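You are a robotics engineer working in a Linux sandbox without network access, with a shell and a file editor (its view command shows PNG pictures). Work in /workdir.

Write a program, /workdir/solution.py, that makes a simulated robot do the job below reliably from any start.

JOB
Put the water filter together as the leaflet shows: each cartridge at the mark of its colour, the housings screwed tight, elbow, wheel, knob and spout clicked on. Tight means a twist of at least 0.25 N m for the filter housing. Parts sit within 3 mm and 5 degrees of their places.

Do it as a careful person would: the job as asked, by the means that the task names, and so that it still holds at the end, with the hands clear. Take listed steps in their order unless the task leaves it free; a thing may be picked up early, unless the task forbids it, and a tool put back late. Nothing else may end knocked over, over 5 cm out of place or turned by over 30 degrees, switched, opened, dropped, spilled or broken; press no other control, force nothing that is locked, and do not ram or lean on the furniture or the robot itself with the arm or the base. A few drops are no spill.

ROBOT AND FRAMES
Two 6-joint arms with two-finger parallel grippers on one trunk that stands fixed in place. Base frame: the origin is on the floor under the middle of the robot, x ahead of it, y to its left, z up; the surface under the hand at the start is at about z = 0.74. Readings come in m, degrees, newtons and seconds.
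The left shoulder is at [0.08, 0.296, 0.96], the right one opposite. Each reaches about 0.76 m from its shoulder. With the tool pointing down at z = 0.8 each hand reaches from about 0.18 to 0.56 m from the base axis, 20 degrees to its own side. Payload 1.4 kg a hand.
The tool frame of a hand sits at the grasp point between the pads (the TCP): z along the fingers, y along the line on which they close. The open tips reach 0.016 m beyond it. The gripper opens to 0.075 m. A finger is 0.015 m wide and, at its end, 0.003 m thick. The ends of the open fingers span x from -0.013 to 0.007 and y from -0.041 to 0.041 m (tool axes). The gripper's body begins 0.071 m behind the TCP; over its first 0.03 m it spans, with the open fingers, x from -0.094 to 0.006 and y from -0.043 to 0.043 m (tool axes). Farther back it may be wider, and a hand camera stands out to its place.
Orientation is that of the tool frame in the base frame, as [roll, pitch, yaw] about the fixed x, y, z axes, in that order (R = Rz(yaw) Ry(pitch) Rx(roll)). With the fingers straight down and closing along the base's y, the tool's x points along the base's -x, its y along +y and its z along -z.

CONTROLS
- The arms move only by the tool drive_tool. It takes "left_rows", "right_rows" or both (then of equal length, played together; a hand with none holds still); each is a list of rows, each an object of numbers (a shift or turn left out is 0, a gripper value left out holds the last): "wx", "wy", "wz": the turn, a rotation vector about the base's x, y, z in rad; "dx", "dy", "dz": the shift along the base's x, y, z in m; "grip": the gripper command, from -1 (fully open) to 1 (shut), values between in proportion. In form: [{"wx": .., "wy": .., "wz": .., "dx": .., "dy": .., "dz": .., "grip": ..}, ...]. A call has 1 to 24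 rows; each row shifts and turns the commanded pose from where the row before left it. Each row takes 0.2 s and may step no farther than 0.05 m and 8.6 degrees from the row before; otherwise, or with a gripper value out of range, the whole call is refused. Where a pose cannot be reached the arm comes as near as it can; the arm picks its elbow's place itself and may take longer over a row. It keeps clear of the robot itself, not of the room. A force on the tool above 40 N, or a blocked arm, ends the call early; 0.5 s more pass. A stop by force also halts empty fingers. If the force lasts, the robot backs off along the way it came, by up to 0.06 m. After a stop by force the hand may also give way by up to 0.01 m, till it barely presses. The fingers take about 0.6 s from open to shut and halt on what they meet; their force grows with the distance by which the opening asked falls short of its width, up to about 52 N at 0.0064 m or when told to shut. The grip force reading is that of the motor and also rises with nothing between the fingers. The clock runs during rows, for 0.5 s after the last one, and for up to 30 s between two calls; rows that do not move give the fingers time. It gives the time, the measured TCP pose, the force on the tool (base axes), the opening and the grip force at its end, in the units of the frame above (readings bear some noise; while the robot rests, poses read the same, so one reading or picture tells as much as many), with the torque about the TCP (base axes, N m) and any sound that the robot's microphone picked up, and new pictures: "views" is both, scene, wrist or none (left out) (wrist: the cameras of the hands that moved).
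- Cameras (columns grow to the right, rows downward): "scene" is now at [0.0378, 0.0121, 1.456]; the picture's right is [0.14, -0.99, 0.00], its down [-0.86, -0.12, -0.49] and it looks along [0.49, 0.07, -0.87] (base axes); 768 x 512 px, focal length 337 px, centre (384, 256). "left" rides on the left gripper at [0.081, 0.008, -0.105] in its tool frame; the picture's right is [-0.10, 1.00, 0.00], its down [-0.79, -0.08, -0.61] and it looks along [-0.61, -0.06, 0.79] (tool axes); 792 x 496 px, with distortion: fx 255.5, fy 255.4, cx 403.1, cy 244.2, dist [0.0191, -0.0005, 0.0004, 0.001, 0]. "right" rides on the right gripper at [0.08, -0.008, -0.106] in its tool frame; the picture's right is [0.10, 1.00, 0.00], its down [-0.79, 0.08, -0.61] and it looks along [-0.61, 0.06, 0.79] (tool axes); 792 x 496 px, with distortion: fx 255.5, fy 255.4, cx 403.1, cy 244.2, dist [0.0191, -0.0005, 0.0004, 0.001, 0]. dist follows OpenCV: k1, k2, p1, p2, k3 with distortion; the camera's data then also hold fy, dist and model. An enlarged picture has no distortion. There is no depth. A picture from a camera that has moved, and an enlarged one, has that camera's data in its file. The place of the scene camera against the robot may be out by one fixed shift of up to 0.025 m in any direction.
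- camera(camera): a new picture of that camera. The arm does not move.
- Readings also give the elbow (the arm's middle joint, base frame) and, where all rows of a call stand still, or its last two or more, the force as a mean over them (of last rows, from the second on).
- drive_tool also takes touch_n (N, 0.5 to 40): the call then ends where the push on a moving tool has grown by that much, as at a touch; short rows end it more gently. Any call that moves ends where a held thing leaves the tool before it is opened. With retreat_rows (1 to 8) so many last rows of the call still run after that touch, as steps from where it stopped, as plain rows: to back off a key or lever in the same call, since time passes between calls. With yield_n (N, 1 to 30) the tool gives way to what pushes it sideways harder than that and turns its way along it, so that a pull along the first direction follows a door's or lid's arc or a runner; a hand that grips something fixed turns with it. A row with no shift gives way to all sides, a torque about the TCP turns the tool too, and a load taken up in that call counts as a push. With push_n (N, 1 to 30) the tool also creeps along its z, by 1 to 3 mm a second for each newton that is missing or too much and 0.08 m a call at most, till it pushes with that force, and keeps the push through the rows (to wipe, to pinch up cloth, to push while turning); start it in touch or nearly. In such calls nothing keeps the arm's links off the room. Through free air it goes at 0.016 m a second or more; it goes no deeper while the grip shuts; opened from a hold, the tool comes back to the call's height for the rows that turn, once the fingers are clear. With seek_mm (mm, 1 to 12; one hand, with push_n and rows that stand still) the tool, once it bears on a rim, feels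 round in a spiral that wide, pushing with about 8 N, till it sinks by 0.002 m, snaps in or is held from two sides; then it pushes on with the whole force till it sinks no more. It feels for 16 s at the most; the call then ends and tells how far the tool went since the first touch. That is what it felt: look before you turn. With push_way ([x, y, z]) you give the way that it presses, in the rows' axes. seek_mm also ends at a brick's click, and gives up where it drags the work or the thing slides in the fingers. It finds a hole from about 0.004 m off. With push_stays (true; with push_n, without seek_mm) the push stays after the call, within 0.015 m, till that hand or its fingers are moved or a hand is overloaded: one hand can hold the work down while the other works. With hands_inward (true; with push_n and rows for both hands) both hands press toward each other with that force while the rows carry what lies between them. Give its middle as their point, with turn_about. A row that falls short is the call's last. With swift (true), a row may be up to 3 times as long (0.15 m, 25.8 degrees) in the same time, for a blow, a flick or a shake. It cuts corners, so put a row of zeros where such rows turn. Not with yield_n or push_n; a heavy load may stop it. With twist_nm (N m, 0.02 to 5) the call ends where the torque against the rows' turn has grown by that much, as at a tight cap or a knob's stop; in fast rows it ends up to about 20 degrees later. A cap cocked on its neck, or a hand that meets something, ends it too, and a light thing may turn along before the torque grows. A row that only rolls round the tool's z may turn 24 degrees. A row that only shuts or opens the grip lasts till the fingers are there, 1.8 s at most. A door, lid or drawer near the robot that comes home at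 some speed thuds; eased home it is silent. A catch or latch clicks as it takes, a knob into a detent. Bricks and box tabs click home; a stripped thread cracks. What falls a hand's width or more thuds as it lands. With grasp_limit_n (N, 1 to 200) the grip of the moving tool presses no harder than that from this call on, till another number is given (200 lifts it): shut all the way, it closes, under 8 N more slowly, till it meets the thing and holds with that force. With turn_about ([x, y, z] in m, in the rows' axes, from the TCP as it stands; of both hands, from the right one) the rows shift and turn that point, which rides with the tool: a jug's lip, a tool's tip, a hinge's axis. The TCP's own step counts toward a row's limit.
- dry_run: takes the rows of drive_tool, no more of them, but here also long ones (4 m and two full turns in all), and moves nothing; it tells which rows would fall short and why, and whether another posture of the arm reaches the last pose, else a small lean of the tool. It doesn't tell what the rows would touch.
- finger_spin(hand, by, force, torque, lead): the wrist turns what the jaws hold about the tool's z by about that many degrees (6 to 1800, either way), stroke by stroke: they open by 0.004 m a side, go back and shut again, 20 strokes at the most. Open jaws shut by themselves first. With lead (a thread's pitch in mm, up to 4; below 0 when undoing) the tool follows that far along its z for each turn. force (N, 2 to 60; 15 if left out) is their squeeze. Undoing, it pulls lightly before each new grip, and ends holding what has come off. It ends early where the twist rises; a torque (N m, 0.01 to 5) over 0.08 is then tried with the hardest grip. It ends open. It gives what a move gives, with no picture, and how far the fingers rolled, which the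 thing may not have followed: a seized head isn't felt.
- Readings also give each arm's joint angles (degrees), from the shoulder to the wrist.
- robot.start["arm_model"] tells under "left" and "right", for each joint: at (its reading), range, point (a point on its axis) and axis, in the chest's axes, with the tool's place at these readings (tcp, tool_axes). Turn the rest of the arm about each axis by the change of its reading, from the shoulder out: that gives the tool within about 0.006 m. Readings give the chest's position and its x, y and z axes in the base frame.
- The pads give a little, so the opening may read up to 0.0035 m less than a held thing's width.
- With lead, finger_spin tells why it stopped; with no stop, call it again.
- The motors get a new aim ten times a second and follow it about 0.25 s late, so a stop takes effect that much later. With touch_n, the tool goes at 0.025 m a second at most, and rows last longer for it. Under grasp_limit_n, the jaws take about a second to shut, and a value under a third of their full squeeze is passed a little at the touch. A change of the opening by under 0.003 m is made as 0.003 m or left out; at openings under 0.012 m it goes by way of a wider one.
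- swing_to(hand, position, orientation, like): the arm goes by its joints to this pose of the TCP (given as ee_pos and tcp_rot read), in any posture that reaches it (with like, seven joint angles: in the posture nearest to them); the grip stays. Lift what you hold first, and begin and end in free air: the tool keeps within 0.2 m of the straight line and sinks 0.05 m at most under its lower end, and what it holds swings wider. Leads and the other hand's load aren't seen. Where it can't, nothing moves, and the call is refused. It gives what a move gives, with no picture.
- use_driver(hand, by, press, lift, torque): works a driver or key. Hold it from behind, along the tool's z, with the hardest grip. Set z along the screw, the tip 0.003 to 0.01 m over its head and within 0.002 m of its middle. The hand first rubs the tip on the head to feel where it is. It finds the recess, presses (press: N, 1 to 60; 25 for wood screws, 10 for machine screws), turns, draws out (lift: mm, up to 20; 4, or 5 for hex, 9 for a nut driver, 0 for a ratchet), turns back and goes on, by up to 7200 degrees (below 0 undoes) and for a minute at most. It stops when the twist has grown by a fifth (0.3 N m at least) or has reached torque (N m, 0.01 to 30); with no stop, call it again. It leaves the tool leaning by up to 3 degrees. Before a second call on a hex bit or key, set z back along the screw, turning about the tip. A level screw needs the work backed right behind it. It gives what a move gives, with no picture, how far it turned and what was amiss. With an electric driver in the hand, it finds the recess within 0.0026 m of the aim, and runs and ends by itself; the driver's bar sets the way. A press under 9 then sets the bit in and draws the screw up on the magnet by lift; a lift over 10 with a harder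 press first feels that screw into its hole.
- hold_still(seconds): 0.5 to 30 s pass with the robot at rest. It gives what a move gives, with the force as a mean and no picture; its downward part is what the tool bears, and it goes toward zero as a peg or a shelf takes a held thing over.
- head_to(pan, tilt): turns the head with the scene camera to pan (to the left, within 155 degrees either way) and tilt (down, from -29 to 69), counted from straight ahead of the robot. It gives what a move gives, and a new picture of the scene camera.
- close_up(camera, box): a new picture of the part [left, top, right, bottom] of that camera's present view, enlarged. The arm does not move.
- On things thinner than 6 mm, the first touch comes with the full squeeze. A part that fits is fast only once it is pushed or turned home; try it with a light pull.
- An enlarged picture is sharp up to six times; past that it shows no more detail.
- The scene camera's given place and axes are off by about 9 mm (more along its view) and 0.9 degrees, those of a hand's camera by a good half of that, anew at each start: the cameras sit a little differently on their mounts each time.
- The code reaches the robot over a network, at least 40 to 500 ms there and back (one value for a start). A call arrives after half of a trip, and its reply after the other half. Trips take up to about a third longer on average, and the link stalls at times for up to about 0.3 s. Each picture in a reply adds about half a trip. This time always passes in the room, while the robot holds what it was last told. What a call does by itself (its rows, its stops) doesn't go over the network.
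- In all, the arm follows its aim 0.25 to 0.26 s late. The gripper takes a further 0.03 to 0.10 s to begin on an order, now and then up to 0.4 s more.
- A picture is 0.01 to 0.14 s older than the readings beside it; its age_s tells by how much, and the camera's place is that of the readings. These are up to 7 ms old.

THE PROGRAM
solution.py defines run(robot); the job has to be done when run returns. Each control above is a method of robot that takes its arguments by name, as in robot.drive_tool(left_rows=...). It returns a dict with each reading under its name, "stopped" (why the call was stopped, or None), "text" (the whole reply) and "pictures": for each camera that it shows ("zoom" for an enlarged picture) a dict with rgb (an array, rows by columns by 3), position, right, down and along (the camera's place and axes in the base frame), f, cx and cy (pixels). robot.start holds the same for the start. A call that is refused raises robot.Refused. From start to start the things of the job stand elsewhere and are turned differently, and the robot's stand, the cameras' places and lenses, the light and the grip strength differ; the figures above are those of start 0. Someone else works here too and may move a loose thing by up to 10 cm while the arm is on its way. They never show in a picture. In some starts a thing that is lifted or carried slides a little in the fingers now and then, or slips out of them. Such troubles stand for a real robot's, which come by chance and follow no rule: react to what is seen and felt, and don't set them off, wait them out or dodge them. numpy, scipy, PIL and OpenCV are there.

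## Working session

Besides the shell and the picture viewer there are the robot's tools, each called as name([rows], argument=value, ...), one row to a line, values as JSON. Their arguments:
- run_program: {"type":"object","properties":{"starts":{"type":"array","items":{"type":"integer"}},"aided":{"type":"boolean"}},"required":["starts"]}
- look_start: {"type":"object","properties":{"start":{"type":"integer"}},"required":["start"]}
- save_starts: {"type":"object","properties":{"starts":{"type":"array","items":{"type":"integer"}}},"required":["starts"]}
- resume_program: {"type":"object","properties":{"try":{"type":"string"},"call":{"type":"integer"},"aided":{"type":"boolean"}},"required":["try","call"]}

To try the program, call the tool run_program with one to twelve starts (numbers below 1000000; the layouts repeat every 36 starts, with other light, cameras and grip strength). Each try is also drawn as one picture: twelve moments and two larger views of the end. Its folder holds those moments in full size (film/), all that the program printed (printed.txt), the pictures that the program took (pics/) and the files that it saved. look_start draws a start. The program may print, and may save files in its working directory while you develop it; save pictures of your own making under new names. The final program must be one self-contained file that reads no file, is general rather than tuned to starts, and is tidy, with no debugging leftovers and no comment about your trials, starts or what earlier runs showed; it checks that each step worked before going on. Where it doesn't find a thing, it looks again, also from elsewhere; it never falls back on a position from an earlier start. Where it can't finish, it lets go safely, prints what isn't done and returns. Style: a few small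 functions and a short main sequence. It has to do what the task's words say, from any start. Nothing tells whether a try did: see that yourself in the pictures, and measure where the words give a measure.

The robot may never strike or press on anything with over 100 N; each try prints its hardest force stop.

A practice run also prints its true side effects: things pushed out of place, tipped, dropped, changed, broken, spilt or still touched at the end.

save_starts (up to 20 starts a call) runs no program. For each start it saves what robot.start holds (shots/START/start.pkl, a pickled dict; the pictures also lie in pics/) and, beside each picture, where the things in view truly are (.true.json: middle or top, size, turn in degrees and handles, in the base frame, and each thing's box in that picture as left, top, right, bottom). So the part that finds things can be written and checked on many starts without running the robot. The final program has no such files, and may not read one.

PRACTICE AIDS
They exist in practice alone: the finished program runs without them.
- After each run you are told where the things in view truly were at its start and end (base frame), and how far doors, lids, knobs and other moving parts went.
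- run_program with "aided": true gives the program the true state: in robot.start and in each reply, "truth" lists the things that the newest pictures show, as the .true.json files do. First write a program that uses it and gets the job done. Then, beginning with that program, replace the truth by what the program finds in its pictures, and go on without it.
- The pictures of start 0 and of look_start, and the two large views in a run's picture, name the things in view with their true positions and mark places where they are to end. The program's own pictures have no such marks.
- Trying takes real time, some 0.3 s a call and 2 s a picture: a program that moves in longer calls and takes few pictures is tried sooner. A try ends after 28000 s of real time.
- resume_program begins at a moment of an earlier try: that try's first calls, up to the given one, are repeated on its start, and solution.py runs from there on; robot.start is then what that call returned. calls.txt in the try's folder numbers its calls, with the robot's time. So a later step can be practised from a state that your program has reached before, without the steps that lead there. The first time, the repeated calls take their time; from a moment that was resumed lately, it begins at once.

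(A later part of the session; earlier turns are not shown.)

run_program(starts=[2024,2025,2026,2027,2028,2029,2030,2031,2032,2033,2034,2035])

```text
start 2024: the program ran to its end; ended at 1705 s after 1136 calls; force stops 0; side effects: none; picture: runs/047_start2024/film.png
truly, at the start (base frame, m): filter base middle [0.454, 0.112, 0.769], turned -91.0 degrees; sealing ring middle [0.288, 0.146, 0.756], turned -87.0 degrees; sediment cartridge middle [0.528, 0.389, 0.785], turned 20.0 degrees; sealing ring middle [0.293, 0.056, 0.756], turned -87.0 degrees; carbon cartridge middle [0.51, 0.452, 0.785], turned -101.0 degrees; sealing ring middle [0.299, -0.034, 0.756], turned -87.0 degrees; mineral cartridge middle [0.337, 0.492, 0.785], turned -54.0 degrees; filter housing middle [0.33, -0.175, 0.768], turned -80.0 degrees; filter housing middle [0.343, -0.363, 0.768], turned -125.0 degrees; filter housing middle [0.503, -0.213, 0.768], turned 103.0 degrees; inlet elbow middle [0.4, 0.496, 0.749], turned -6.0 degrees; month wheel middle [0.304, 0.308, 0.746], turned -1.0 degrees; flow knob middle [0.26, -0.175, 0.751], turned 91.0 degrees; swan neck spout middle [0.626, -0.181, 0.829], turned -33.0 degrees; seal rest middle [0.293, 0.056, 0.747], turned -87.0 degrees
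truly, at the end (base frame, m): filter base middle [0.454, 0.112, 0.769], turned -91.0 degrees; sealing ring middle [0.456, 0.212, 0.777], turned -33.0 degrees; sediment cartridge middle [0.456, 0.211, 0.82], turned -1.0 degrees; sealing ring middle [0.454, 0.128, 0.777], turned -99.0 degrees; carbon cartridge middle [0.454, 0.127, 0.82], turned -140.0 degrees; sealing ring middle [0.452, 0.042, 0.777], turned -143.0 degrees; mineral cartridge middle [0.453, 0.041, 0.82], turned -126.0 degrees; filter housing middle [0.456, 0.212, 0.839], turned -169.0 degrees; filter housing middle [0.453, 0.042, 0.839], turned -144.0 degrees; filter housing middle [0.454, 0.127, 0.839], turned -174.0 degrees; inlet elbow middle [0.485, 0.288, 0.792], turned -91.0 degrees; month wheel middle [0.429, 0.282, 0.782], turned 61.0 degrees; flow knob middle [0.423, -0.048, 0.786], turned 34.0 degrees; swan neck spout middle [0.443, -0.048, 0.86], turned -91.0 degrees
The water filter is put together.

start 2025: the program ran to its end; ended at 1924 s after 1229 calls; force stops 0; side effects: none; picture: runs/047_start2025/film.png
truly, at the start (base frame, m): filter base middle [0.55, 0.118, 0.769], turned 74.0 degrees; sealing ring middle [0.361, 0.193, 0.756], turned -89.0 degrees; sediment cartridge middle [0.627, 0.376, 0.785], turned -123.0 degrees; sealing ring middle [0.363, 0.104, 0.756], turned -89.0 degrees; carbon cartridge middle [0.565, 0.435, 0.785], turned 1.0 degrees; sealing ring middle [0.365, 0.014, 0.756], turned -89.0 degrees; mineral cartridge middle [0.497, 0.545, 0.785], turned 140.0 degrees; filter housing middle [0.354, -0.13, 0.768], turned 105.0 degrees; filter housing middle [0.352, -0.283, 0.768], turned -72.0 degrees; filter housing middle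 [0.499, -0.268, 0.8], turned -96.0 degrees; inlet elbow middle [0.431, 0.464, 0.749], turned 160.0 degrees; month wheel middle [0.327, 0.319, 0.746], turned -59.0 degrees; flow knob middle [0.298, -0.003, 0.751], turned -2.0 degrees; swan neck spout middle [0.678, -0.205, 0.829], turned 31.0 degrees; seal rest middle [0.363, 0.104, 0.747], turned -89.0 degrees
truly, at the end (base frame, m): filter base middle [0.55, 0.118, 0.769], turned 74.0 degrees; sealing ring middle [0.569, 0.185, 0.777], turned -96.0 degrees; sediment cartridge middle [0.523, 0.022, 0.82], turned 178.0 degrees; sealing ring middle [0.545, 0.104, 0.777], turned -100.0 degrees; carbon cartridge middle [0.545, 0.104, 0.82], turned -37.0 degrees; sealing ring middle [0.523, 0.021, 0.777], turned -141.0 degrees; mineral cartridge middle [0.568, 0.185, 0.82], turned 101.0 degrees; filter housing middle [0.569, 0.185, 0.839], turned 91.0 degrees; filter housing middle [0.545, 0.103, 0.839], turned -154.0 degrees; filter housing middle [0.522, 0.022, 0.839], turned -69.0 degrees; inlet elbow middle [0.474, -0.045, 0.792], turned 74.0 degrees; month wheel middle [0.53, -0.053, 0.782], turned -113.0 degrees; flow knob middle [0.62, 0.264, 0.786], turned 53.0 degrees; swan neck spout middle [0.601, 0.27, 0.86], turned 75.0 degrees
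The water filter is put together.

start 2026: the program ran to its end; ended at 1831 s after 1146 calls; force stops 0; side effects: none; picture: runs/047_start2026/film.png
truly, at the start (base frame, m): filter base middle [0.483, 0.145, 0.769], turned -103.0 degrees; sealing ring middle [0.332, 0.279, 0.756], turned -101.0 degrees; sediment cartridge middle [0.533, 0.393, 0.785], turned 67.0 degrees; sealing ring middle [0.314, 0.191, 0.756], turned -101.0 degrees; carbon cartridge middle [0.461, 0.575, 0.785], turned 69.0 degrees; sealing ring middle [0.296, 0.103, 0.756], turned -101.0 degrees; mineral cartridge middle [0.379, 0.587, 0.785], turned -176.0 degrees; filter housing middle [0.467, -0.125, 0.768], turned -16.0 degrees; filter housing middle [0.274, -0.166, 0.768], turned 169.0 degrees; filter housing middle [0.389, -0.28, 0.768], turned -24.0 degrees; inlet elbow middle [0.34, 0.476, 0.749], turned -10.0 degrees; month wheel middle [0.272, 0.435, 0.746], turned 54.0 degrees; flow knob middle [0.311, -0.088, 0.751], turned 54.0 degrees; swan neck spout middle [0.589, -0.176, 0.829], turned -24.0 degrees; seal rest middle [0.314, 0.191, 0.747], turned -101.0 degrees; spout block middle [0.606, -0.137, 0.757], turned -114.0 degrees
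truly, at the end (base frame, m): filter base middle [0.483, 0.144, 0.769], turned -103.0 degrees; sealing ring middle [0.505, 0.242, 0.777], turned -99.0 degrees; sediment cartridge middle [0.505, 0.242, 0.82], turned 52.0 degrees; sealing ring middle [0.486, 0.159, 0.777], turned -32.0 degrees; carbon cartridge middle [0.487, 0.159, 0.82], turned 18.0 degrees; sealing ring middle [0.467, 0.076, 0.777], turned -32.0 degrees; mineral cartridge middle [0.468, 0.076, 0.82], turned 126.0 degrees; filter housing middle [0.505, 0.242, 0.839], turned 179.0 degrees; filter housing middle [0.486, 0.159, 0.839], turned -136.0 degrees; filter housing middle [0.468, 0.076, 0.839], turned -145.0 degrees; inlet elbow middle [0.549, 0.311, 0.792], turned -102.0 degrees; month wheel middle [0.493, 0.316, 0.782], turned 50.0 degrees; flow knob middle [0.421, -0.006, 0.786], turned 70.0 degrees; swan neck spout middle [0.442, -0.01, 0.86], turned -103.0 degrees
The water filter is put together.

start 2027: the program ran to its end; ended at 1819 s after 1262 calls; force stops 0; side effects: none; picture: runs/047_start2027/film.png
truly, at the start (base frame, m): filter base middle [0.583, 0.119, 0.769], turned -88.0 degrees; sealing ring middle [0.433, 0.185, 0.756], turned -108.0 degrees; sediment cartridge middle [0.658, 0.418, 0.785], turned -111.0 degrees; sealing ring middle [0.405, 0.099, 0.756], turned -108.0 degrees; carbon cartridge middle [0.742, 0.401, 0.785], turned 113.0 degrees; sealing ring middle [0.378, 0.013, 0.756], turned -108.0 degrees; mineral cartridge middle [0.58, 0.559, 0.785], turned -123.0 degrees; filter housing middle [0.491, -0.188, 0.768], turned -106.0 degrees; filter housing middle [0.347, -0.285, 0.768], turned -125.0 degrees; filter housing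 middle [0.497, -0.349, 0.768], turned -168.0 degrees; inlet elbow middle [0.43, 0.474, 0.749], turned -149.0 degrees; month wheel middle [0.456, 0.271, 0.746], turned 21.0 degrees; flow knob middle [0.379, -0.143, 0.751], turned 92.0 degrees; swan neck spout middle [0.617, -0.269, 0.829], turned -13.0 degrees; seal rest middle [0.405, 0.099, 0.747], turned -108.0 degrees
truly, at the end (base frame, m): filter base middle [0.582, 0.12, 0.769], turned -88.0 degrees; sealing ring middle [0.578, 0.219, 0.777], turned -102.0 degrees; sediment cartridge middle [0.578, 0.219, 0.82], turned -129.0 degrees; sealing ring middle [0.581, 0.134, 0.777], turned -102.0 degrees; carbon cartridge middle [0.582, 0.134, 0.82], turned 67.0 degrees; sealing ring middle [0.586, 0.05, 0.777], turned -114.0 degrees; mineral cartridge middle [0.586, 0.05, 0.82], turned -177.0 degrees; filter housing middle [0.578, 0.219, 0.839], turned -28.0 degrees; filter housing middle [0.582, 0.134, 0.839], turned -142.0 degrees; filter housing middle [0.586, 0.05, 0.839], turned -88.0 degrees; inlet elbow middle [0.603, 0.298, 0.792], turned -88.0 degrees; month wheel middle [0.547, 0.288, 0.782], turned 100.0 degrees; flow knob middle [0.561, -0.042, 0.786], turned 87.0 degrees; swan neck spout middle [0.582, -0.041, 0.86], turned -88.0 degrees
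Trying again: the black cartridge is not where it was.
Trying again: the housing is not where it was.
The water filter is put together.

start 2028: the program ran to its end; ended at 2066 s after 1265 calls; force stops 0; side effects: none; picture: runs/047_start2028/film.png
truly, at the start (base frame, m): filter base middle [0.589, -0.028, 0.769], turned -97.0 degrees; sealing ring middle [0.402, 0.091, 0.756], turned -108.0 degrees; sediment cartridge middle [0.59, 0.244, 0.785], turned -46.0 degrees; sealing ring middle [0.373, 0.005, 0.756], turned -108.0 degrees; carbon cartridge middle [0.519, 0.332, 0.785], turned 42.0 degrees; sealing ring middle [0.345, -0.08, 0.756], turned -108.0 degrees; mineral cartridge middle [0.448, 0.3, 0.785], turned 66.0 degrees; filter housing middle [0.397, -0.223, 0.768], turned 77.0 degrees; filter housing middle [0.311, -0.336, 0.768], turned 97.0 degrees; filter housing middle [0.465, -0.38, 0.768], turned -82.0 degrees; inlet elbow middle [0.52, 0.262, 0.749], turned -158.0 degrees; month wheel middle [0.377, 0.203, 0.746], turned -144.0 degrees; flow knob middle [0.316, -0.219, 0.751], turned -166.0 degrees; swan neck spout middle [0.626, -0.339, 0.829], turned 7.0 degrees; seal rest middle [0.373, 0.005, 0.747], turned -108.0 degrees; spout block middle [0.621, -0.298, 0.757], turned -83.0 degrees
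truly, at the end (base frame, m): filter base middle [0.589, -0.028, 0.769], turned -97.0 degrees; sealing ring middle [0.6, 0.071, 0.777], turned -107.0 degrees; sediment cartridge middle [0.601, 0.071, 0.82], turned -65.0 degrees; sealing ring middle [0.59, -0.014, 0.777], turned -117.0 degrees; carbon cartridge middle [0.59, -0.014, 0.82], turned 11.0 degrees; sealing ring middle [0.581, -0.098, 0.777], turned -135.0 degrees; mineral cartridge middle [0.58, -0.098, 0.82], turned 24.0 degrees; filter housing middle [0.601, 0.071, 0.839], turned -151.0 degrees; filter housing middle [0.581, -0.098, 0.839], turned -162.0 degrees; filter housing middle [0.591, -0.013, 0.839], turned -161.0 degrees; inlet elbow middle [0.638, 0.144, 0.792], turned -97.0 degrees; month wheel middle [0.581, 0.144, 0.782], turned 179.0 degrees; flow knob middle [0.542, -0.184, 0.786], turned 157.0 degrees; swan neck spout middle [0.563, -0.186, 0.86], turned -97.0 degrees
The water filter is put together.

start 2029: the program ran to its end; ended at 1811 s after 1163 calls; force stops 0; side effects: none; picture: runs/047_start2029/film.png
truly, at the start (base frame, m): filter base middle [0.531, 0.1, 0.769], turned -101.0 degrees; sealing ring middle [0.317, 0.175, 0.756], turned -69.0 degrees; sediment cartridge middle [0.512, 0.371, 0.785], turned -78.0 degrees; sealing ring middle [0.349, 0.091, 0.756], turned -69.0 degrees; carbon cartridge middle [0.368, 0.428, 0.785], turned -103.0 degrees; sealing ring middle [0.382, 0.007, 0.756], turned -69.0 degrees; mineral cartridge middle [0.325, 0.357, 0.785], turned -104.0 degrees; filter housing middle [0.417, -0.192, 0.768], turned 69.0 degrees; filter housing middle [0.444, -0.442, 0.768], turned -131.0 degrees; filter housing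 middle [0.43, -0.296, 0.768], turned 31.0 degrees; inlet elbow middle [0.419, 0.369, 0.749], turned 2.0 degrees; month wheel middle [0.398, 0.301, 0.746], turned -138.0 degrees; flow knob middle [0.3, -0.084, 0.751], turned -132.0 degrees; swan neck spout middle [0.621, -0.239, 0.829], turned -1.0 degrees; seal rest middle [0.349, 0.091, 0.747], turned -69.0 degrees; spout block middle [0.622, -0.197, 0.757], turned -91.0 degrees
truly, at the end (base frame, m): filter base middle [0.531, 0.1, 0.769], turned -101.0 degrees; sealing ring middle [0.55, 0.199, 0.777], turned -116.0 degrees; sediment cartridge middle [0.55, 0.198, 0.82], turned -103.0 degrees; sealing ring middle [0.535, 0.115, 0.777], turned -130.0 degrees; carbon cartridge middle [0.534, 0.115, 0.82], turned -146.0 degrees; sealing ring middle [0.518, 0.032, 0.777], turned 69.0 degrees; mineral cartridge middle [0.518, 0.031, 0.82], turned -177.0 degrees; filter housing middle [0.55, 0.198, 0.839], turned 100.0 degrees; filter housing middle [0.518, 0.031, 0.839], turned -151.0 degrees; filter housing middle [0.534, 0.115, 0.839], turned -174.0 degrees; inlet elbow middle [0.592, 0.269, 0.792], turned -101.0 degrees; month wheel middle [0.536, 0.272, 0.782], turned -133.0 degrees; flow knob middle [0.474, -0.052, 0.786], turned -108.0 degrees; swan neck spout middle [0.494, -0.055, 0.86], turned -102.0 degrees
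Trying again: the wheel is not where it was.
The water filter is put together.

start 2030: the program ran to its end; ended at 2318 s after 1288 calls; force stops 0; side effects: none; picture: runs/047_start2030/film.png
truly, at the start (base frame, m): filter base middle [0.549, 0.043, 0.769], turned -96.0 degrees; sealing ring middle [0.372, 0.075, 0.756], turned -103.0 degrees; sediment cartridge middle [0.787, 0.171, 0.785], turned 37.0 degrees; sealing ring middle [0.352, -0.013, 0.756], turned -103.0 degrees; carbon cartridge middle [0.648, 0.344, 0.785], turned 33.0 degrees; sealing ring middle [0.332, -0.101, 0.756], turned -103.0 degrees; mineral cartridge middle [0.363, 0.373, 0.785], turned 62.0 degrees; filter housing middle [0.49, -0.253, 0.768], turned 140.0 degrees; filter housing middle [0.358, -0.393, 0.768], turned -61.0 degrees; filter housing middle [0.652, -0.456, 0.768], turned 79.0 degrees; inlet elbow middle [0.578, 0.337, 0.749], turned -17.0 degrees; month wheel middle [0.328, 0.196, 0.746], turned -31.0 degrees; flow knob middle [0.333, -0.199, 0.751], turned 71.0 degrees; swan neck spout middle [0.607, -0.326, 0.829], turned -1.0 degrees; seal rest middle [0.352, -0.013, 0.747], turned -103.0 degrees; spout block middle [0.607, -0.284, 0.757], turned -91.0 degrees
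truly, at the end (base frame, m): filter base middle [0.549, 0.043, 0.769], turned -96.0 degrees; sealing ring middle [0.56, 0.142, 0.777], turned -100.0 degrees; sediment cartridge middle [0.56, 0.142, 0.82], turned 48.0 degrees; sealing ring middle [0.55, 0.058, 0.777], turned -112.0 degrees; carbon cartridge middle [0.551, 0.057, 0.82], turned -1.0 degrees; sealing ring middle [0.542, -0.027, 0.777], turned -141.0 degrees; mineral cartridge middle [0.542, -0.026, 0.82], turned 1.0 degrees; filter housing middle [0.56, 0.142, 0.839], turned -52.0 degrees; filter housing middle [0.551, 0.058, 0.839], turned -159.0 degrees; filter housing middle [0.541, -0.027, 0.839], turned -135.0 degrees; inlet elbow middle [0.596, 0.216, 0.792], turned -96.0 degrees; month wheel middle [0.54, 0.215, 0.782], turned 49.0 degrees; flow knob middle [0.504, -0.113, 0.786], turned 43.0 degrees; swan neck spout middle [0.524, -0.115, 0.86], turned -97.0 degrees
The water filter is put together.

start 2031: the program ran to its end; ended at 1836 s after 1171 calls; force stops 0; side effects: none; picture: runs/047_start2031/film.png
truly, at the start (base frame, m): filter base middle [0.582, 0.105, 0.769], turned -80.0 degrees; sealing ring middle [0.426, 0.148, 0.756], turned -103.0 degrees; sediment cartridge middle [0.492, 0.355, 0.785], turned 160.0 degrees; sealing ring middle [0.406, 0.06, 0.756], turned -103.0 degrees; carbon cartridge middle [0.456, 0.553, 0.785], turned -52.0 degrees; sealing ring middle [0.386, -0.028, 0.756], turned -103.0 degrees; mineral cartridge middle [0.432, 0.446, 0.785], turned -113.0 degrees; filter housing middle [0.362, -0.15, 0.768], turned -163.0 degrees; filter housing middle [0.356, -0.267, 0.768], turned 4.0 degrees; filter housing middle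 [0.567, -0.294, 0.768], turned 1.0 degrees; inlet elbow middle [0.315, 0.24, 0.749], turned 16.0 degrees; month wheel middle [0.362, 0.339, 0.746], turned 39.0 degrees; flow knob middle [0.309, -0.037, 0.751], turned -155.0 degrees; swan neck spout middle [0.712, -0.21, 0.829], turned -34.0 degrees; seal rest middle [0.406, 0.06, 0.747], turned -103.0 degrees
truly, at the end (base frame, m): filter base middle [0.582, 0.105, 0.769], turned -80.0 degrees; sealing ring middle [0.565, 0.203, 0.777], turned -100.0 degrees; sediment cartridge middle [0.565, 0.203, 0.82], turned 139.0 degrees; sealing ring middle [0.579, 0.12, 0.777], turned -105.0 degrees; carbon cartridge middle [0.579, 0.12, 0.82], turned -110.0 degrees; sealing ring middle [0.594, 0.036, 0.777], turned -111.0 degrees; mineral cartridge middle [0.594, 0.036, 0.82], turned -169.0 degrees; filter housing middle [0.565, 0.203, 0.839], turned 160.0 degrees; filter housing middle [0.58, 0.12, 0.839], turned -158.0 degrees; filter housing middle [0.594, 0.036, 0.839], turned -159.0 degrees; inlet elbow middle [0.58, 0.284, 0.792], turned -80.0 degrees; month wheel middle [0.526, 0.268, 0.782], turned 99.0 degrees; flow knob middle [0.582, -0.058, 0.786], turned 178.0 degrees; swan neck spout middle [0.602, -0.054, 0.86], turned -80.0 degrees
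The water filter is put together.

start 2032: the program ran to its end; ended at 1806 s after 1247 calls; force stops 0; side effects: none; picture: runs/047_start2032/film.png
truly, at the start (base frame, m): filter base middle [0.505, 0.041, 0.769], turned -90.0 degrees; sealing ring middle [0.397, 0.137, 0.756], turned -94.0 degrees; sediment cartridge middle [0.606, 0.153, 0.785], turned -11.0 degrees; sealing ring middle [0.39, 0.047, 0.756], turned -94.0 degrees; carbon cartridge middle [0.635, 0.37, 0.785], turned 42.0 degrees; sealing ring middle [0.383, -0.042, 0.756], turned -94.0 degrees; mineral cartridge middle [0.383, 0.351, 0.785], turned 86.0 degrees; filter housing middle [0.564, -0.261, 0.768], turned -95.0 degrees; filter housing middle [0.319, -0.29, 0.768], turned -164.0 degrees; filter housing middle [0.481, -0.472, 0.768], turned -164.0 degrees; inlet elbow middle [0.455, 0.306, 0.749], turned -91.0 degrees; month wheel middle [0.319, 0.281, 0.746], turned -43.0 degrees; flow knob middle [0.318, -0.146, 0.751], turned -132.0 degrees; swan neck spout middle [0.657, -0.296, 0.829], turned -28.0 degrees; seal rest middle [0.39, 0.047, 0.747], turned -94.0 degrees; spout block middle [0.677, -0.259, 0.757], turned -118.0 degrees
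truly, at the end (base frame, m): filter base middle [0.505, 0.041, 0.769], turned -90.0 degrees; sealing ring middle [0.505, 0.141, 0.777], turned -104.0 degrees; sediment cartridge middle [0.504, 0.141, 0.82], turned -20.0 degrees; sealing ring middle [0.505, 0.056, 0.777], turned -115.0 degrees; carbon cartridge middle [0.504, 0.056, 0.82], turned 1.0 degrees; sealing ring middle [0.506, -0.029, 0.777], turned 116.0 degrees; mineral cartridge middle [0.505, -0.029, 0.82], turned 89.0 degrees; filter housing middle [0.504, 0.141, 0.839], turned -146.0 degrees; filter housing middle [0.505, 0.056, 0.839], turned -114.0 degrees; filter housing middle [0.505, -0.029, 0.839], turned -90.0 degrees; inlet elbow middle [0.532, 0.218, 0.792], turned -90.0 degrees; month wheel middle [0.476, 0.211, 0.782], turned 18.0 degrees; flow knob middle [0.477, -0.119, 0.786], turned -171.0 degrees; swan neck spout middle [0.497, -0.119, 0.86], turned -90.0 degrees
Trying again: the left arm was stopped: stopped in row 6 (left hand): the held thing left the tool; the commanded pose is now the measured one.
Trying again: the right arm was stopped: stopped in row 4 (right hand): the held thing left the tool; the commanded pose is now the measured one.
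Trying again: the housing is not where it was.
The water filter is put together.

start 2033: the program ran to its end; ended at 2314 s after 1338 calls; force stops 0; side effects: none; picture: runs/047_start2033/film.png
truly, at the start (base frame, m): filter base middle [0.63, -0.011, 0.769], turned -81.0 degrees; sealing ring middle [0.444, 0.073, 0.756], turned -100.0 degrees; sediment cartridge middle [0.634, 0.27, 0.785], turned -59.0 degrees; sealing ring middle [0.428, -0.016, 0.756], turned -100.0 degrees; carbon cartridge middle [0.713, 0.322, 0.785], turned -177.0 degrees; sealing ring middle [0.412, -0.105, 0.756], turned -100.0 degrees; mineral cartridge middle [0.416, 0.316, 0.785], turned 138.0 degrees; filter housing middle [0.466, -0.293, 0.768], turned 100.0 degrees; filter housing middle [0.398, -0.443, 0.768], turned -67.0 degrees; filter housing middle [0.67, -0.472, 0.768], turned 48.0 degrees; inlet elbow middle [0.544, 0.326, 0.749], turned 108.0 degrees; month wheel middle [0.433, 0.195, 0.746], turned -147.0 degrees; flow knob middle [0.362, -0.3, 0.751], turned -29.0 degrees; swan neck spout middle [0.676, -0.339, 0.829], turned 26.0 degrees
truly, at the end (base frame, m): filter base middle [0.63, -0.012, 0.769], turned -81.0 degrees; sealing ring middle [0.614, 0.087, 0.777], turned -108.0 degrees; sediment cartridge middle [0.613, 0.087, 0.82], turned -79.0 degrees; sealing ring middle [0.627, 0.004, 0.777], turned -110.0 degrees; carbon cartridge middle [0.627, 0.003, 0.82], turned -174.0 degrees; sealing ring middle [0.641, -0.08, 0.777], turned -71.0 degrees; mineral cartridge middle [0.641, -0.081, 0.82], turned 98.0 degrees; filter housing middle [0.614, 0.087, 0.839], turned -155.0 degrees; filter housing middle [0.627, 0.003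, 0.839], turned -161.0 degrees; filter housing middle [0.641, -0.081, 0.839], turned -144.0 degrees; inlet elbow middle [0.629, 0.168, 0.792], turned -81.0 degrees; month wheel middle [0.575, 0.152, 0.782], turned -166.0 degrees; flow knob middle [0.628, -0.174, 0.786], turned -37.0 degrees; swan neck spout middle [0.648, -0.17, 0.86], turned -81.0 degrees
The water filter is put together.

start 2034: the program ran to its end; ended at 2030 s after 1414 calls; force stops 0; side effects: none; picture: runs/047_start2034/film.png
truly, at the start (base frame, m): filter base middle [0.575, 0.109, 0.769], turned -101.0 degrees; sealing ring middle [0.383, 0.149, 0.756], turned -92.0 degrees; sediment cartridge middle [0.709, 0.358, 0.785], turned 179.0 degrees; sealing ring middle [0.38, 0.059, 0.756], turned -92.0 degrees; carbon cartridge middle [0.757, 0.475, 0.785], turned -130.0 degrees; sealing ring middle [0.376, -0.03, 0.756], turned -92.0 degrees; mineral cartridge middle [0.553, 0.439, 0.785], turned 138.0 degrees; filter housing middle [0.549, -0.174, 0.768], turned -122.0 degrees; filter housing middle [0.349, -0.307, 0.768], turned -83.0 degrees; filter housing middle [0.53, -0.282, 0.768], turned 177.0 degrees; inlet elbow middle [0.375, 0.319, 0.749], turned -28.0 degrees; month wheel middle [0.535, 0.378, 0.746], turned -68.0 degrees; flow knob middle [0.417, -0.167, 0.751], turned 84.0 degrees; swan neck spout middle [0.645, -0.232, 0.829], turned 0.0 degrees; seal rest middle [0.38, 0.059, 0.747], turned -92.0 degrees; spout block middle [0.645, -0.19, 0.757], turned -90.0 degrees
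truly, at the end (base frame, m): filter base middle [0.575, 0.109, 0.769], turned -101.0 degrees; sealing ring middle [0.593, 0.207, 0.777], turned -101.0 degrees; sediment cartridge middle [0.593, 0.207, 0.82], turned 168.0 degrees; sealing ring middle [0.577, 0.123, 0.777], turned -105.0 degrees; carbon cartridge middle [0.577, 0.124, 0.82], turned -163.0 degrees; sealing ring middle [0.562, 0.039, 0.777], turned -109.0 degrees; mineral cartridge middle [0.562, 0.04, 0.82], turned 97.0 degrees; filter housing middle [0.593, 0.207, 0.839], turned 102.0 degrees; filter housing middle [0.578, 0.124, 0.839], turned -150.0 degrees; filter housing middle [0.562, 0.04, 0.839], turned -83.0 degrees; inlet elbow middle [0.635, 0.278, 0.792], turned -100.0 degrees; month wheel middle [0.578, 0.281, 0.782], turned -136.0 degrees; flow knob middle [0.518, -0.043, 0.786], turned 96.0 degrees; swan neck spout middle [0.538, -0.047, 0.86], turned -101.0 degrees
The water filter is put together.

start 2035: the program ran to its end; ended at 2107 s after 1358 calls; force stops 0; side effects: none; picture: runs/047_start2035/film.png
truly, at the start (base frame, m): filter base middle [0.512, -0.062, 0.769], turned -86.0 degrees; sealing ring middle [0.278, 0.03, 0.756], turned -87.0 degrees; sediment cartridge middle [0.681, 0.18, 0.785], turned 159.0 degrees; sealing ring middle [0.282, -0.059, 0.756], turned -87.0 degrees; carbon cartridge middle [0.63, 0.364, 0.785], turned 53.0 degrees; sealing ring middle [0.286, -0.149, 0.756], turned -87.0 degrees; mineral cartridge middle [0.459, 0.329, 0.785], turned 67.0 degrees; filter housing middle [0.411, -0.355, 0.768], turned -175.0 degrees; filter housing middle [0.31, -0.493, 0.768], turned -10.0 degrees; filter housing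 middle [0.442, -0.5, 0.768], turned 97.0 degrees; inlet elbow middle [0.409, 0.262, 0.749], turned -97.0 degrees; month wheel middle [0.28, 0.126, 0.746], turned 119.0 degrees; flow knob middle [0.351, -0.24, 0.751], turned -42.0 degrees; swan neck spout middle [0.545, -0.382, 0.829], turned -11.0 degrees; seal rest middle [0.282, -0.059, 0.747], turned -87.0 degrees; spout block middle [0.552, -0.341, 0.757], turned -101.0 degrees
truly, at the end (base frame, m): filter base middle [0.511, -0.062, 0.769], turned -86.0 degrees; sealing ring middle [0.504, 0.038, 0.777], turned -162.0 degrees; sediment cartridge middle [0.505, 0.038, 0.82], turned 147.0 degrees; sealing ring middle [0.511, -0.047, 0.777], turned -23.0 degrees; carbon cartridge middle [0.51, -0.047, 0.82], turned 9.0 degrees; sealing ring middle [0.516, -0.131, 0.777], turned 102.0 degrees; mineral cartridge middle [0.515, -0.132, 0.82], turned 18.0 degrees; filter housing middle [0.505, 0.038, 0.839], turned 146.0 degrees; filter housing middle [0.51, -0.047, 0.839], turned 160.0 degrees; filter housing middle [0.516, -0.132, 0.839], turned -169.0 degrees; inlet elbow middle [0.528, 0.117, 0.792], turned -87.0 degrees; month wheel middle [0.473, 0.106, 0.782], turned -121.0 degrees; flow knob middle [0.493, -0.223, 0.786], turned -55.0 degrees; swan neck spout middle [0.514, -0.222, 0.86], turned -87.0 degrees
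The water filter is put together.
```

```bash
cd /workdir && cmp solution.py final_047.py && echo identical && python -m py_compile solution.py && echo compiles; grep -nE "open\(|pickle|np\.load|imread|imwrite|truth|\.save\(" solution.py | head; ls -d */047_* 047_* 2>/dev/null | head -20; for d in $(ls -d */047_start* 047_start* 2>/dev/null); do if [ -d $d ]; then echo "== $d"; cat $d/printed.txt; fi; done
```

```text
identical
compiles
runs/047_start2024
runs/047_start2025
runs/047_start2026
runs/047_start2027
runs/047_start2028
runs/047_start2029
runs/047_start2030
runs/047_start2031
runs/047_start2032
runs/047_start2033
runs/047_start2034
runs/047_start2035
== runs/047_start2024
The water filter is put together.
== runs/047_start2025
The water filter is put together.
== runs/047_start2026
The water filter is put together.
== runs/047_start2027
Trying again: the black cartridge is not where it was.
Trying again: the housing is not where it was.
The water filter is put together.
== runs/047_start2028
The water filter is put together.
== runs/047_start2029
Trying again: the wheel is not where it was.
The water filter is put together.
== runs/047_start2030
The water filter is put together.
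== runs/047_start2031
The water filter is put together.
== runs/047_start2032
Trying again: the left arm was stopped: stopped in row 6 (left hand): the held thing left the tool; the commanded pose is now the measured one.
Trying again: the right arm was stopped: stopped in row 4 (right hand): the held thing left the tool; the commanded pose is now the measured one.
Trying again: the housing is not where it was.
The water filter is put together.
== runs/047_start2033
The water filter is put together.
== runs/047_start2034
The water filter is put together.
== runs/047_start2035
The water filter is put together.
```

```bash
cd /workdir && ls runs/047_start2032 runs/047_start2032/film; grep -nE "left the tool|thud|head_to" runs/047_start2032/calls.txt | cut -c1-220; echo; grep -c thud runs/047_start*/calls.txt; cat tmp/fp.py; head -5 runs/047_start2032/calls.txt | cut -c1-250
```

```text
runs/047_start2032:
calls.txt
film
film.png
pics
printed.txt
solution.py

runs/047_start2032/film:
00_0s.png
01_66s.png
02_124s.png
03_252s.png
04_425s.png
05_511s.png
06_679s.png
07_780s.png
08_1020s.png
09_1395s.png
10_1548s.png
11_1806s.png
3:3 11.4 s head_to
23:23 29.6 s head_to
82:82 112.1 s head_to
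290:290 306.6 s head_to
293:293 309.2 s head_to
467:467 481.4 s head_to
491:491 510.9 s head_to
494:494 513.5 s head_to
650:650 780.2 s head_to
653:653 783.1 s head_to

runs/047_start2024/calls.txt:0
runs/047_start2025/calls.txt:0
runs/047_start2026/calls.txt:0
runs/047_start2027/calls.txt:0
runs/047_start2028/calls.txt:0
runs/047_start2029/calls.txt:0
runs/047_start2030/calls.txt:0
runs/047_start2031/calls.txt:0
runs/047_start2032/calls.txt:0
runs/047_start2033/calls.txt:0
runs/047_start2034/calls.txt:0
runs/047_start2035/calls.txt:0
import glob,cv2,numpy as np,os,sys
def pics(r):
    L=[l.split() for l in open(f'runs/{r}/calls.txt')]
    P=sorted([p for p in glob.glob(f'runs/{r}/pics/*.png') if not os.path.basename(p).startswith('000')],key=lambda p:int(os.path.basename(p).split('_')[0]))
    return dict(zip([int(l[0]) for l in L if l[3]!='drive_tool'],P))
out=[]
for a in sys.argv[1:]:
    r,cs=a.split(':');P=pics(r)
    for c in map(int,cs.split(',')):
        im=cv2.imread(P[c]) if c in P else np.zeros((10,10,3),np.uint8)
        im=cv2.resize(im,(480,310));cv2.putText(im,f'{r[-4:]} {c}',(5,20),0,.6,(0,255,255),2);out.append(im)
out+=[out[0]*0]*(-len(out)%4)
cv2.imwrite('tmp/m.png',np.vstack([np.hstack(out[i:i+4]) for i in range(0,len(out),4)]))
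1 5.5 s drive_tool
2 10.1 s drive_tool
3 11.4 s head_to
4 11.6 s camera
5 12.4 s close_up
```

View /workdir/runs/047_start2032/film.png

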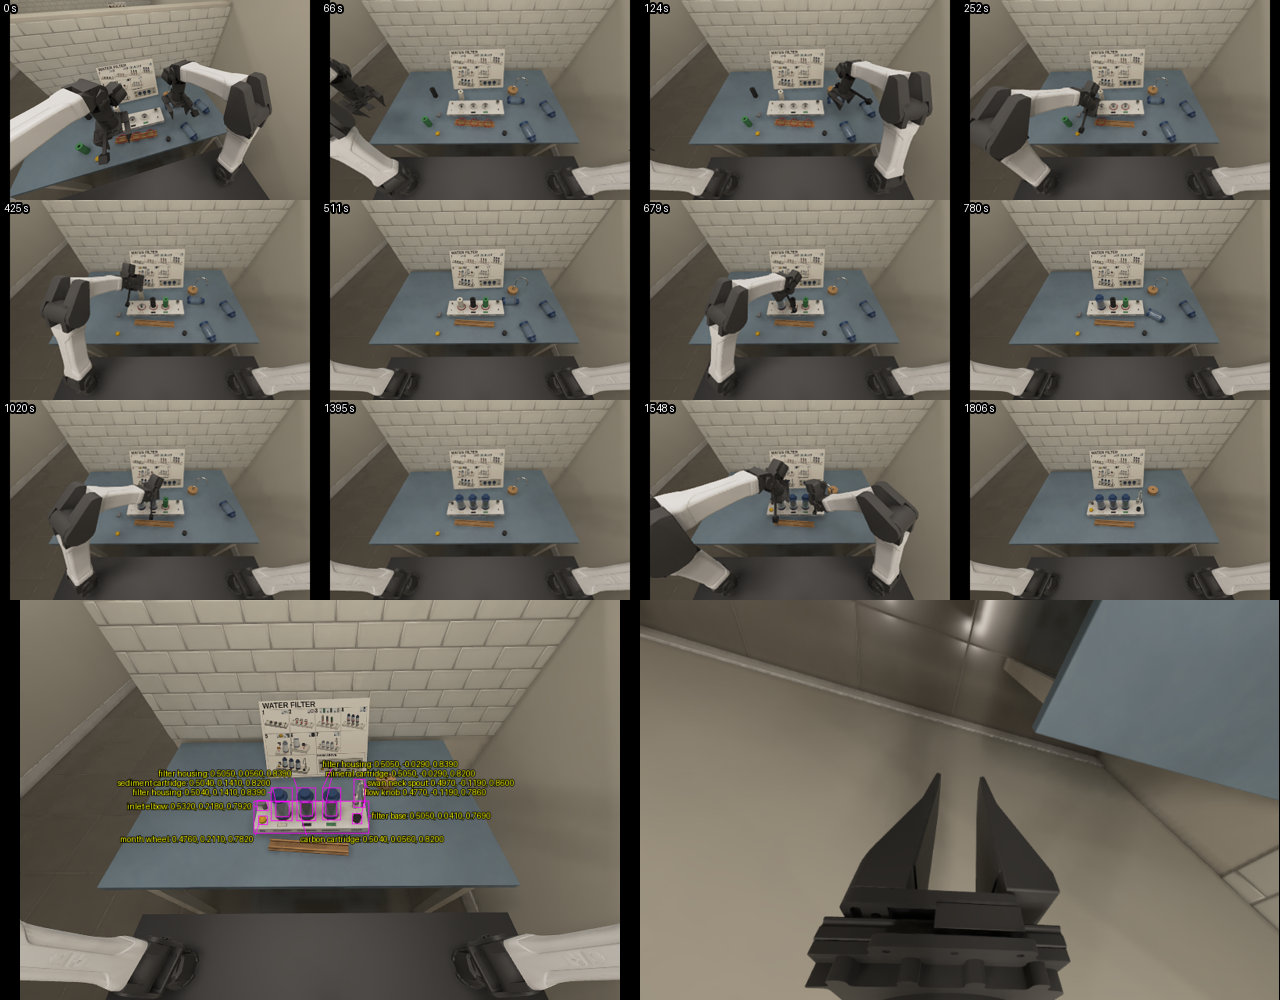

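```bash
cd /workdir && python tmp/fp.py 047_start2032:23,82,290,293,467,491,494,650 && echo ok; sed -n '280,296p;458,470p;486,496p;644,655p' runs/047_start2032/calls.txt
```

```text
ok
280 302.9 s close_up
281 303.2 s close_up
282 303.4 s close_up
283 303.7 s close_up
284 304.0 s close_up
285 304.3 s close_up
286 304.6 s close_up
287 304.8 s close_up
288 305.1 s close_up
289 305.3 s close_up
290 306.6 s head_to
291 306.8 s camera
292 307.1 s close_up
293 309.2 s head_to
294 315.4 s drive_tool
295 317.0 s drive_tool
296 318.6 s drive_tool
458 471.0 s close_up
459 471.3 s close_up
460 471.6 s close_up
461 471.9 s close_up
462 472.1 s close_up
463 472.4 s close_up
464 478.3 s drive_tool
465 480.0 s drive_tool
466 480.1 s close_up
467 481.4 s head_to
468 487.1 s drive_tool
469 488.3 s drive_tool
470 488.5 s close_up
486 508.5 s close_up
487 508.8 s close_up
488 509.1 s close_up
489 509.3 s close_up
490 509.6 s close_up
491 510.9 s head_to
492 511.1 s camera
493 511.3 s close_up
494 513.5 s head_to
495 519.4 s drive_tool
496 520.7 s drive_tool
644 777.6 s close_up
645 777.9 s close_up
646 778.1 s close_up
647 778.4 s close_up
648 778.7 s close_up
649 779.0 s close_up
650 780.2 s head_to
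651 780.5 s camera
652 780.7 s close_up
653 783.1 s head_to
654 789.2 s drive_tool
655 791.5 s drive_tool
```

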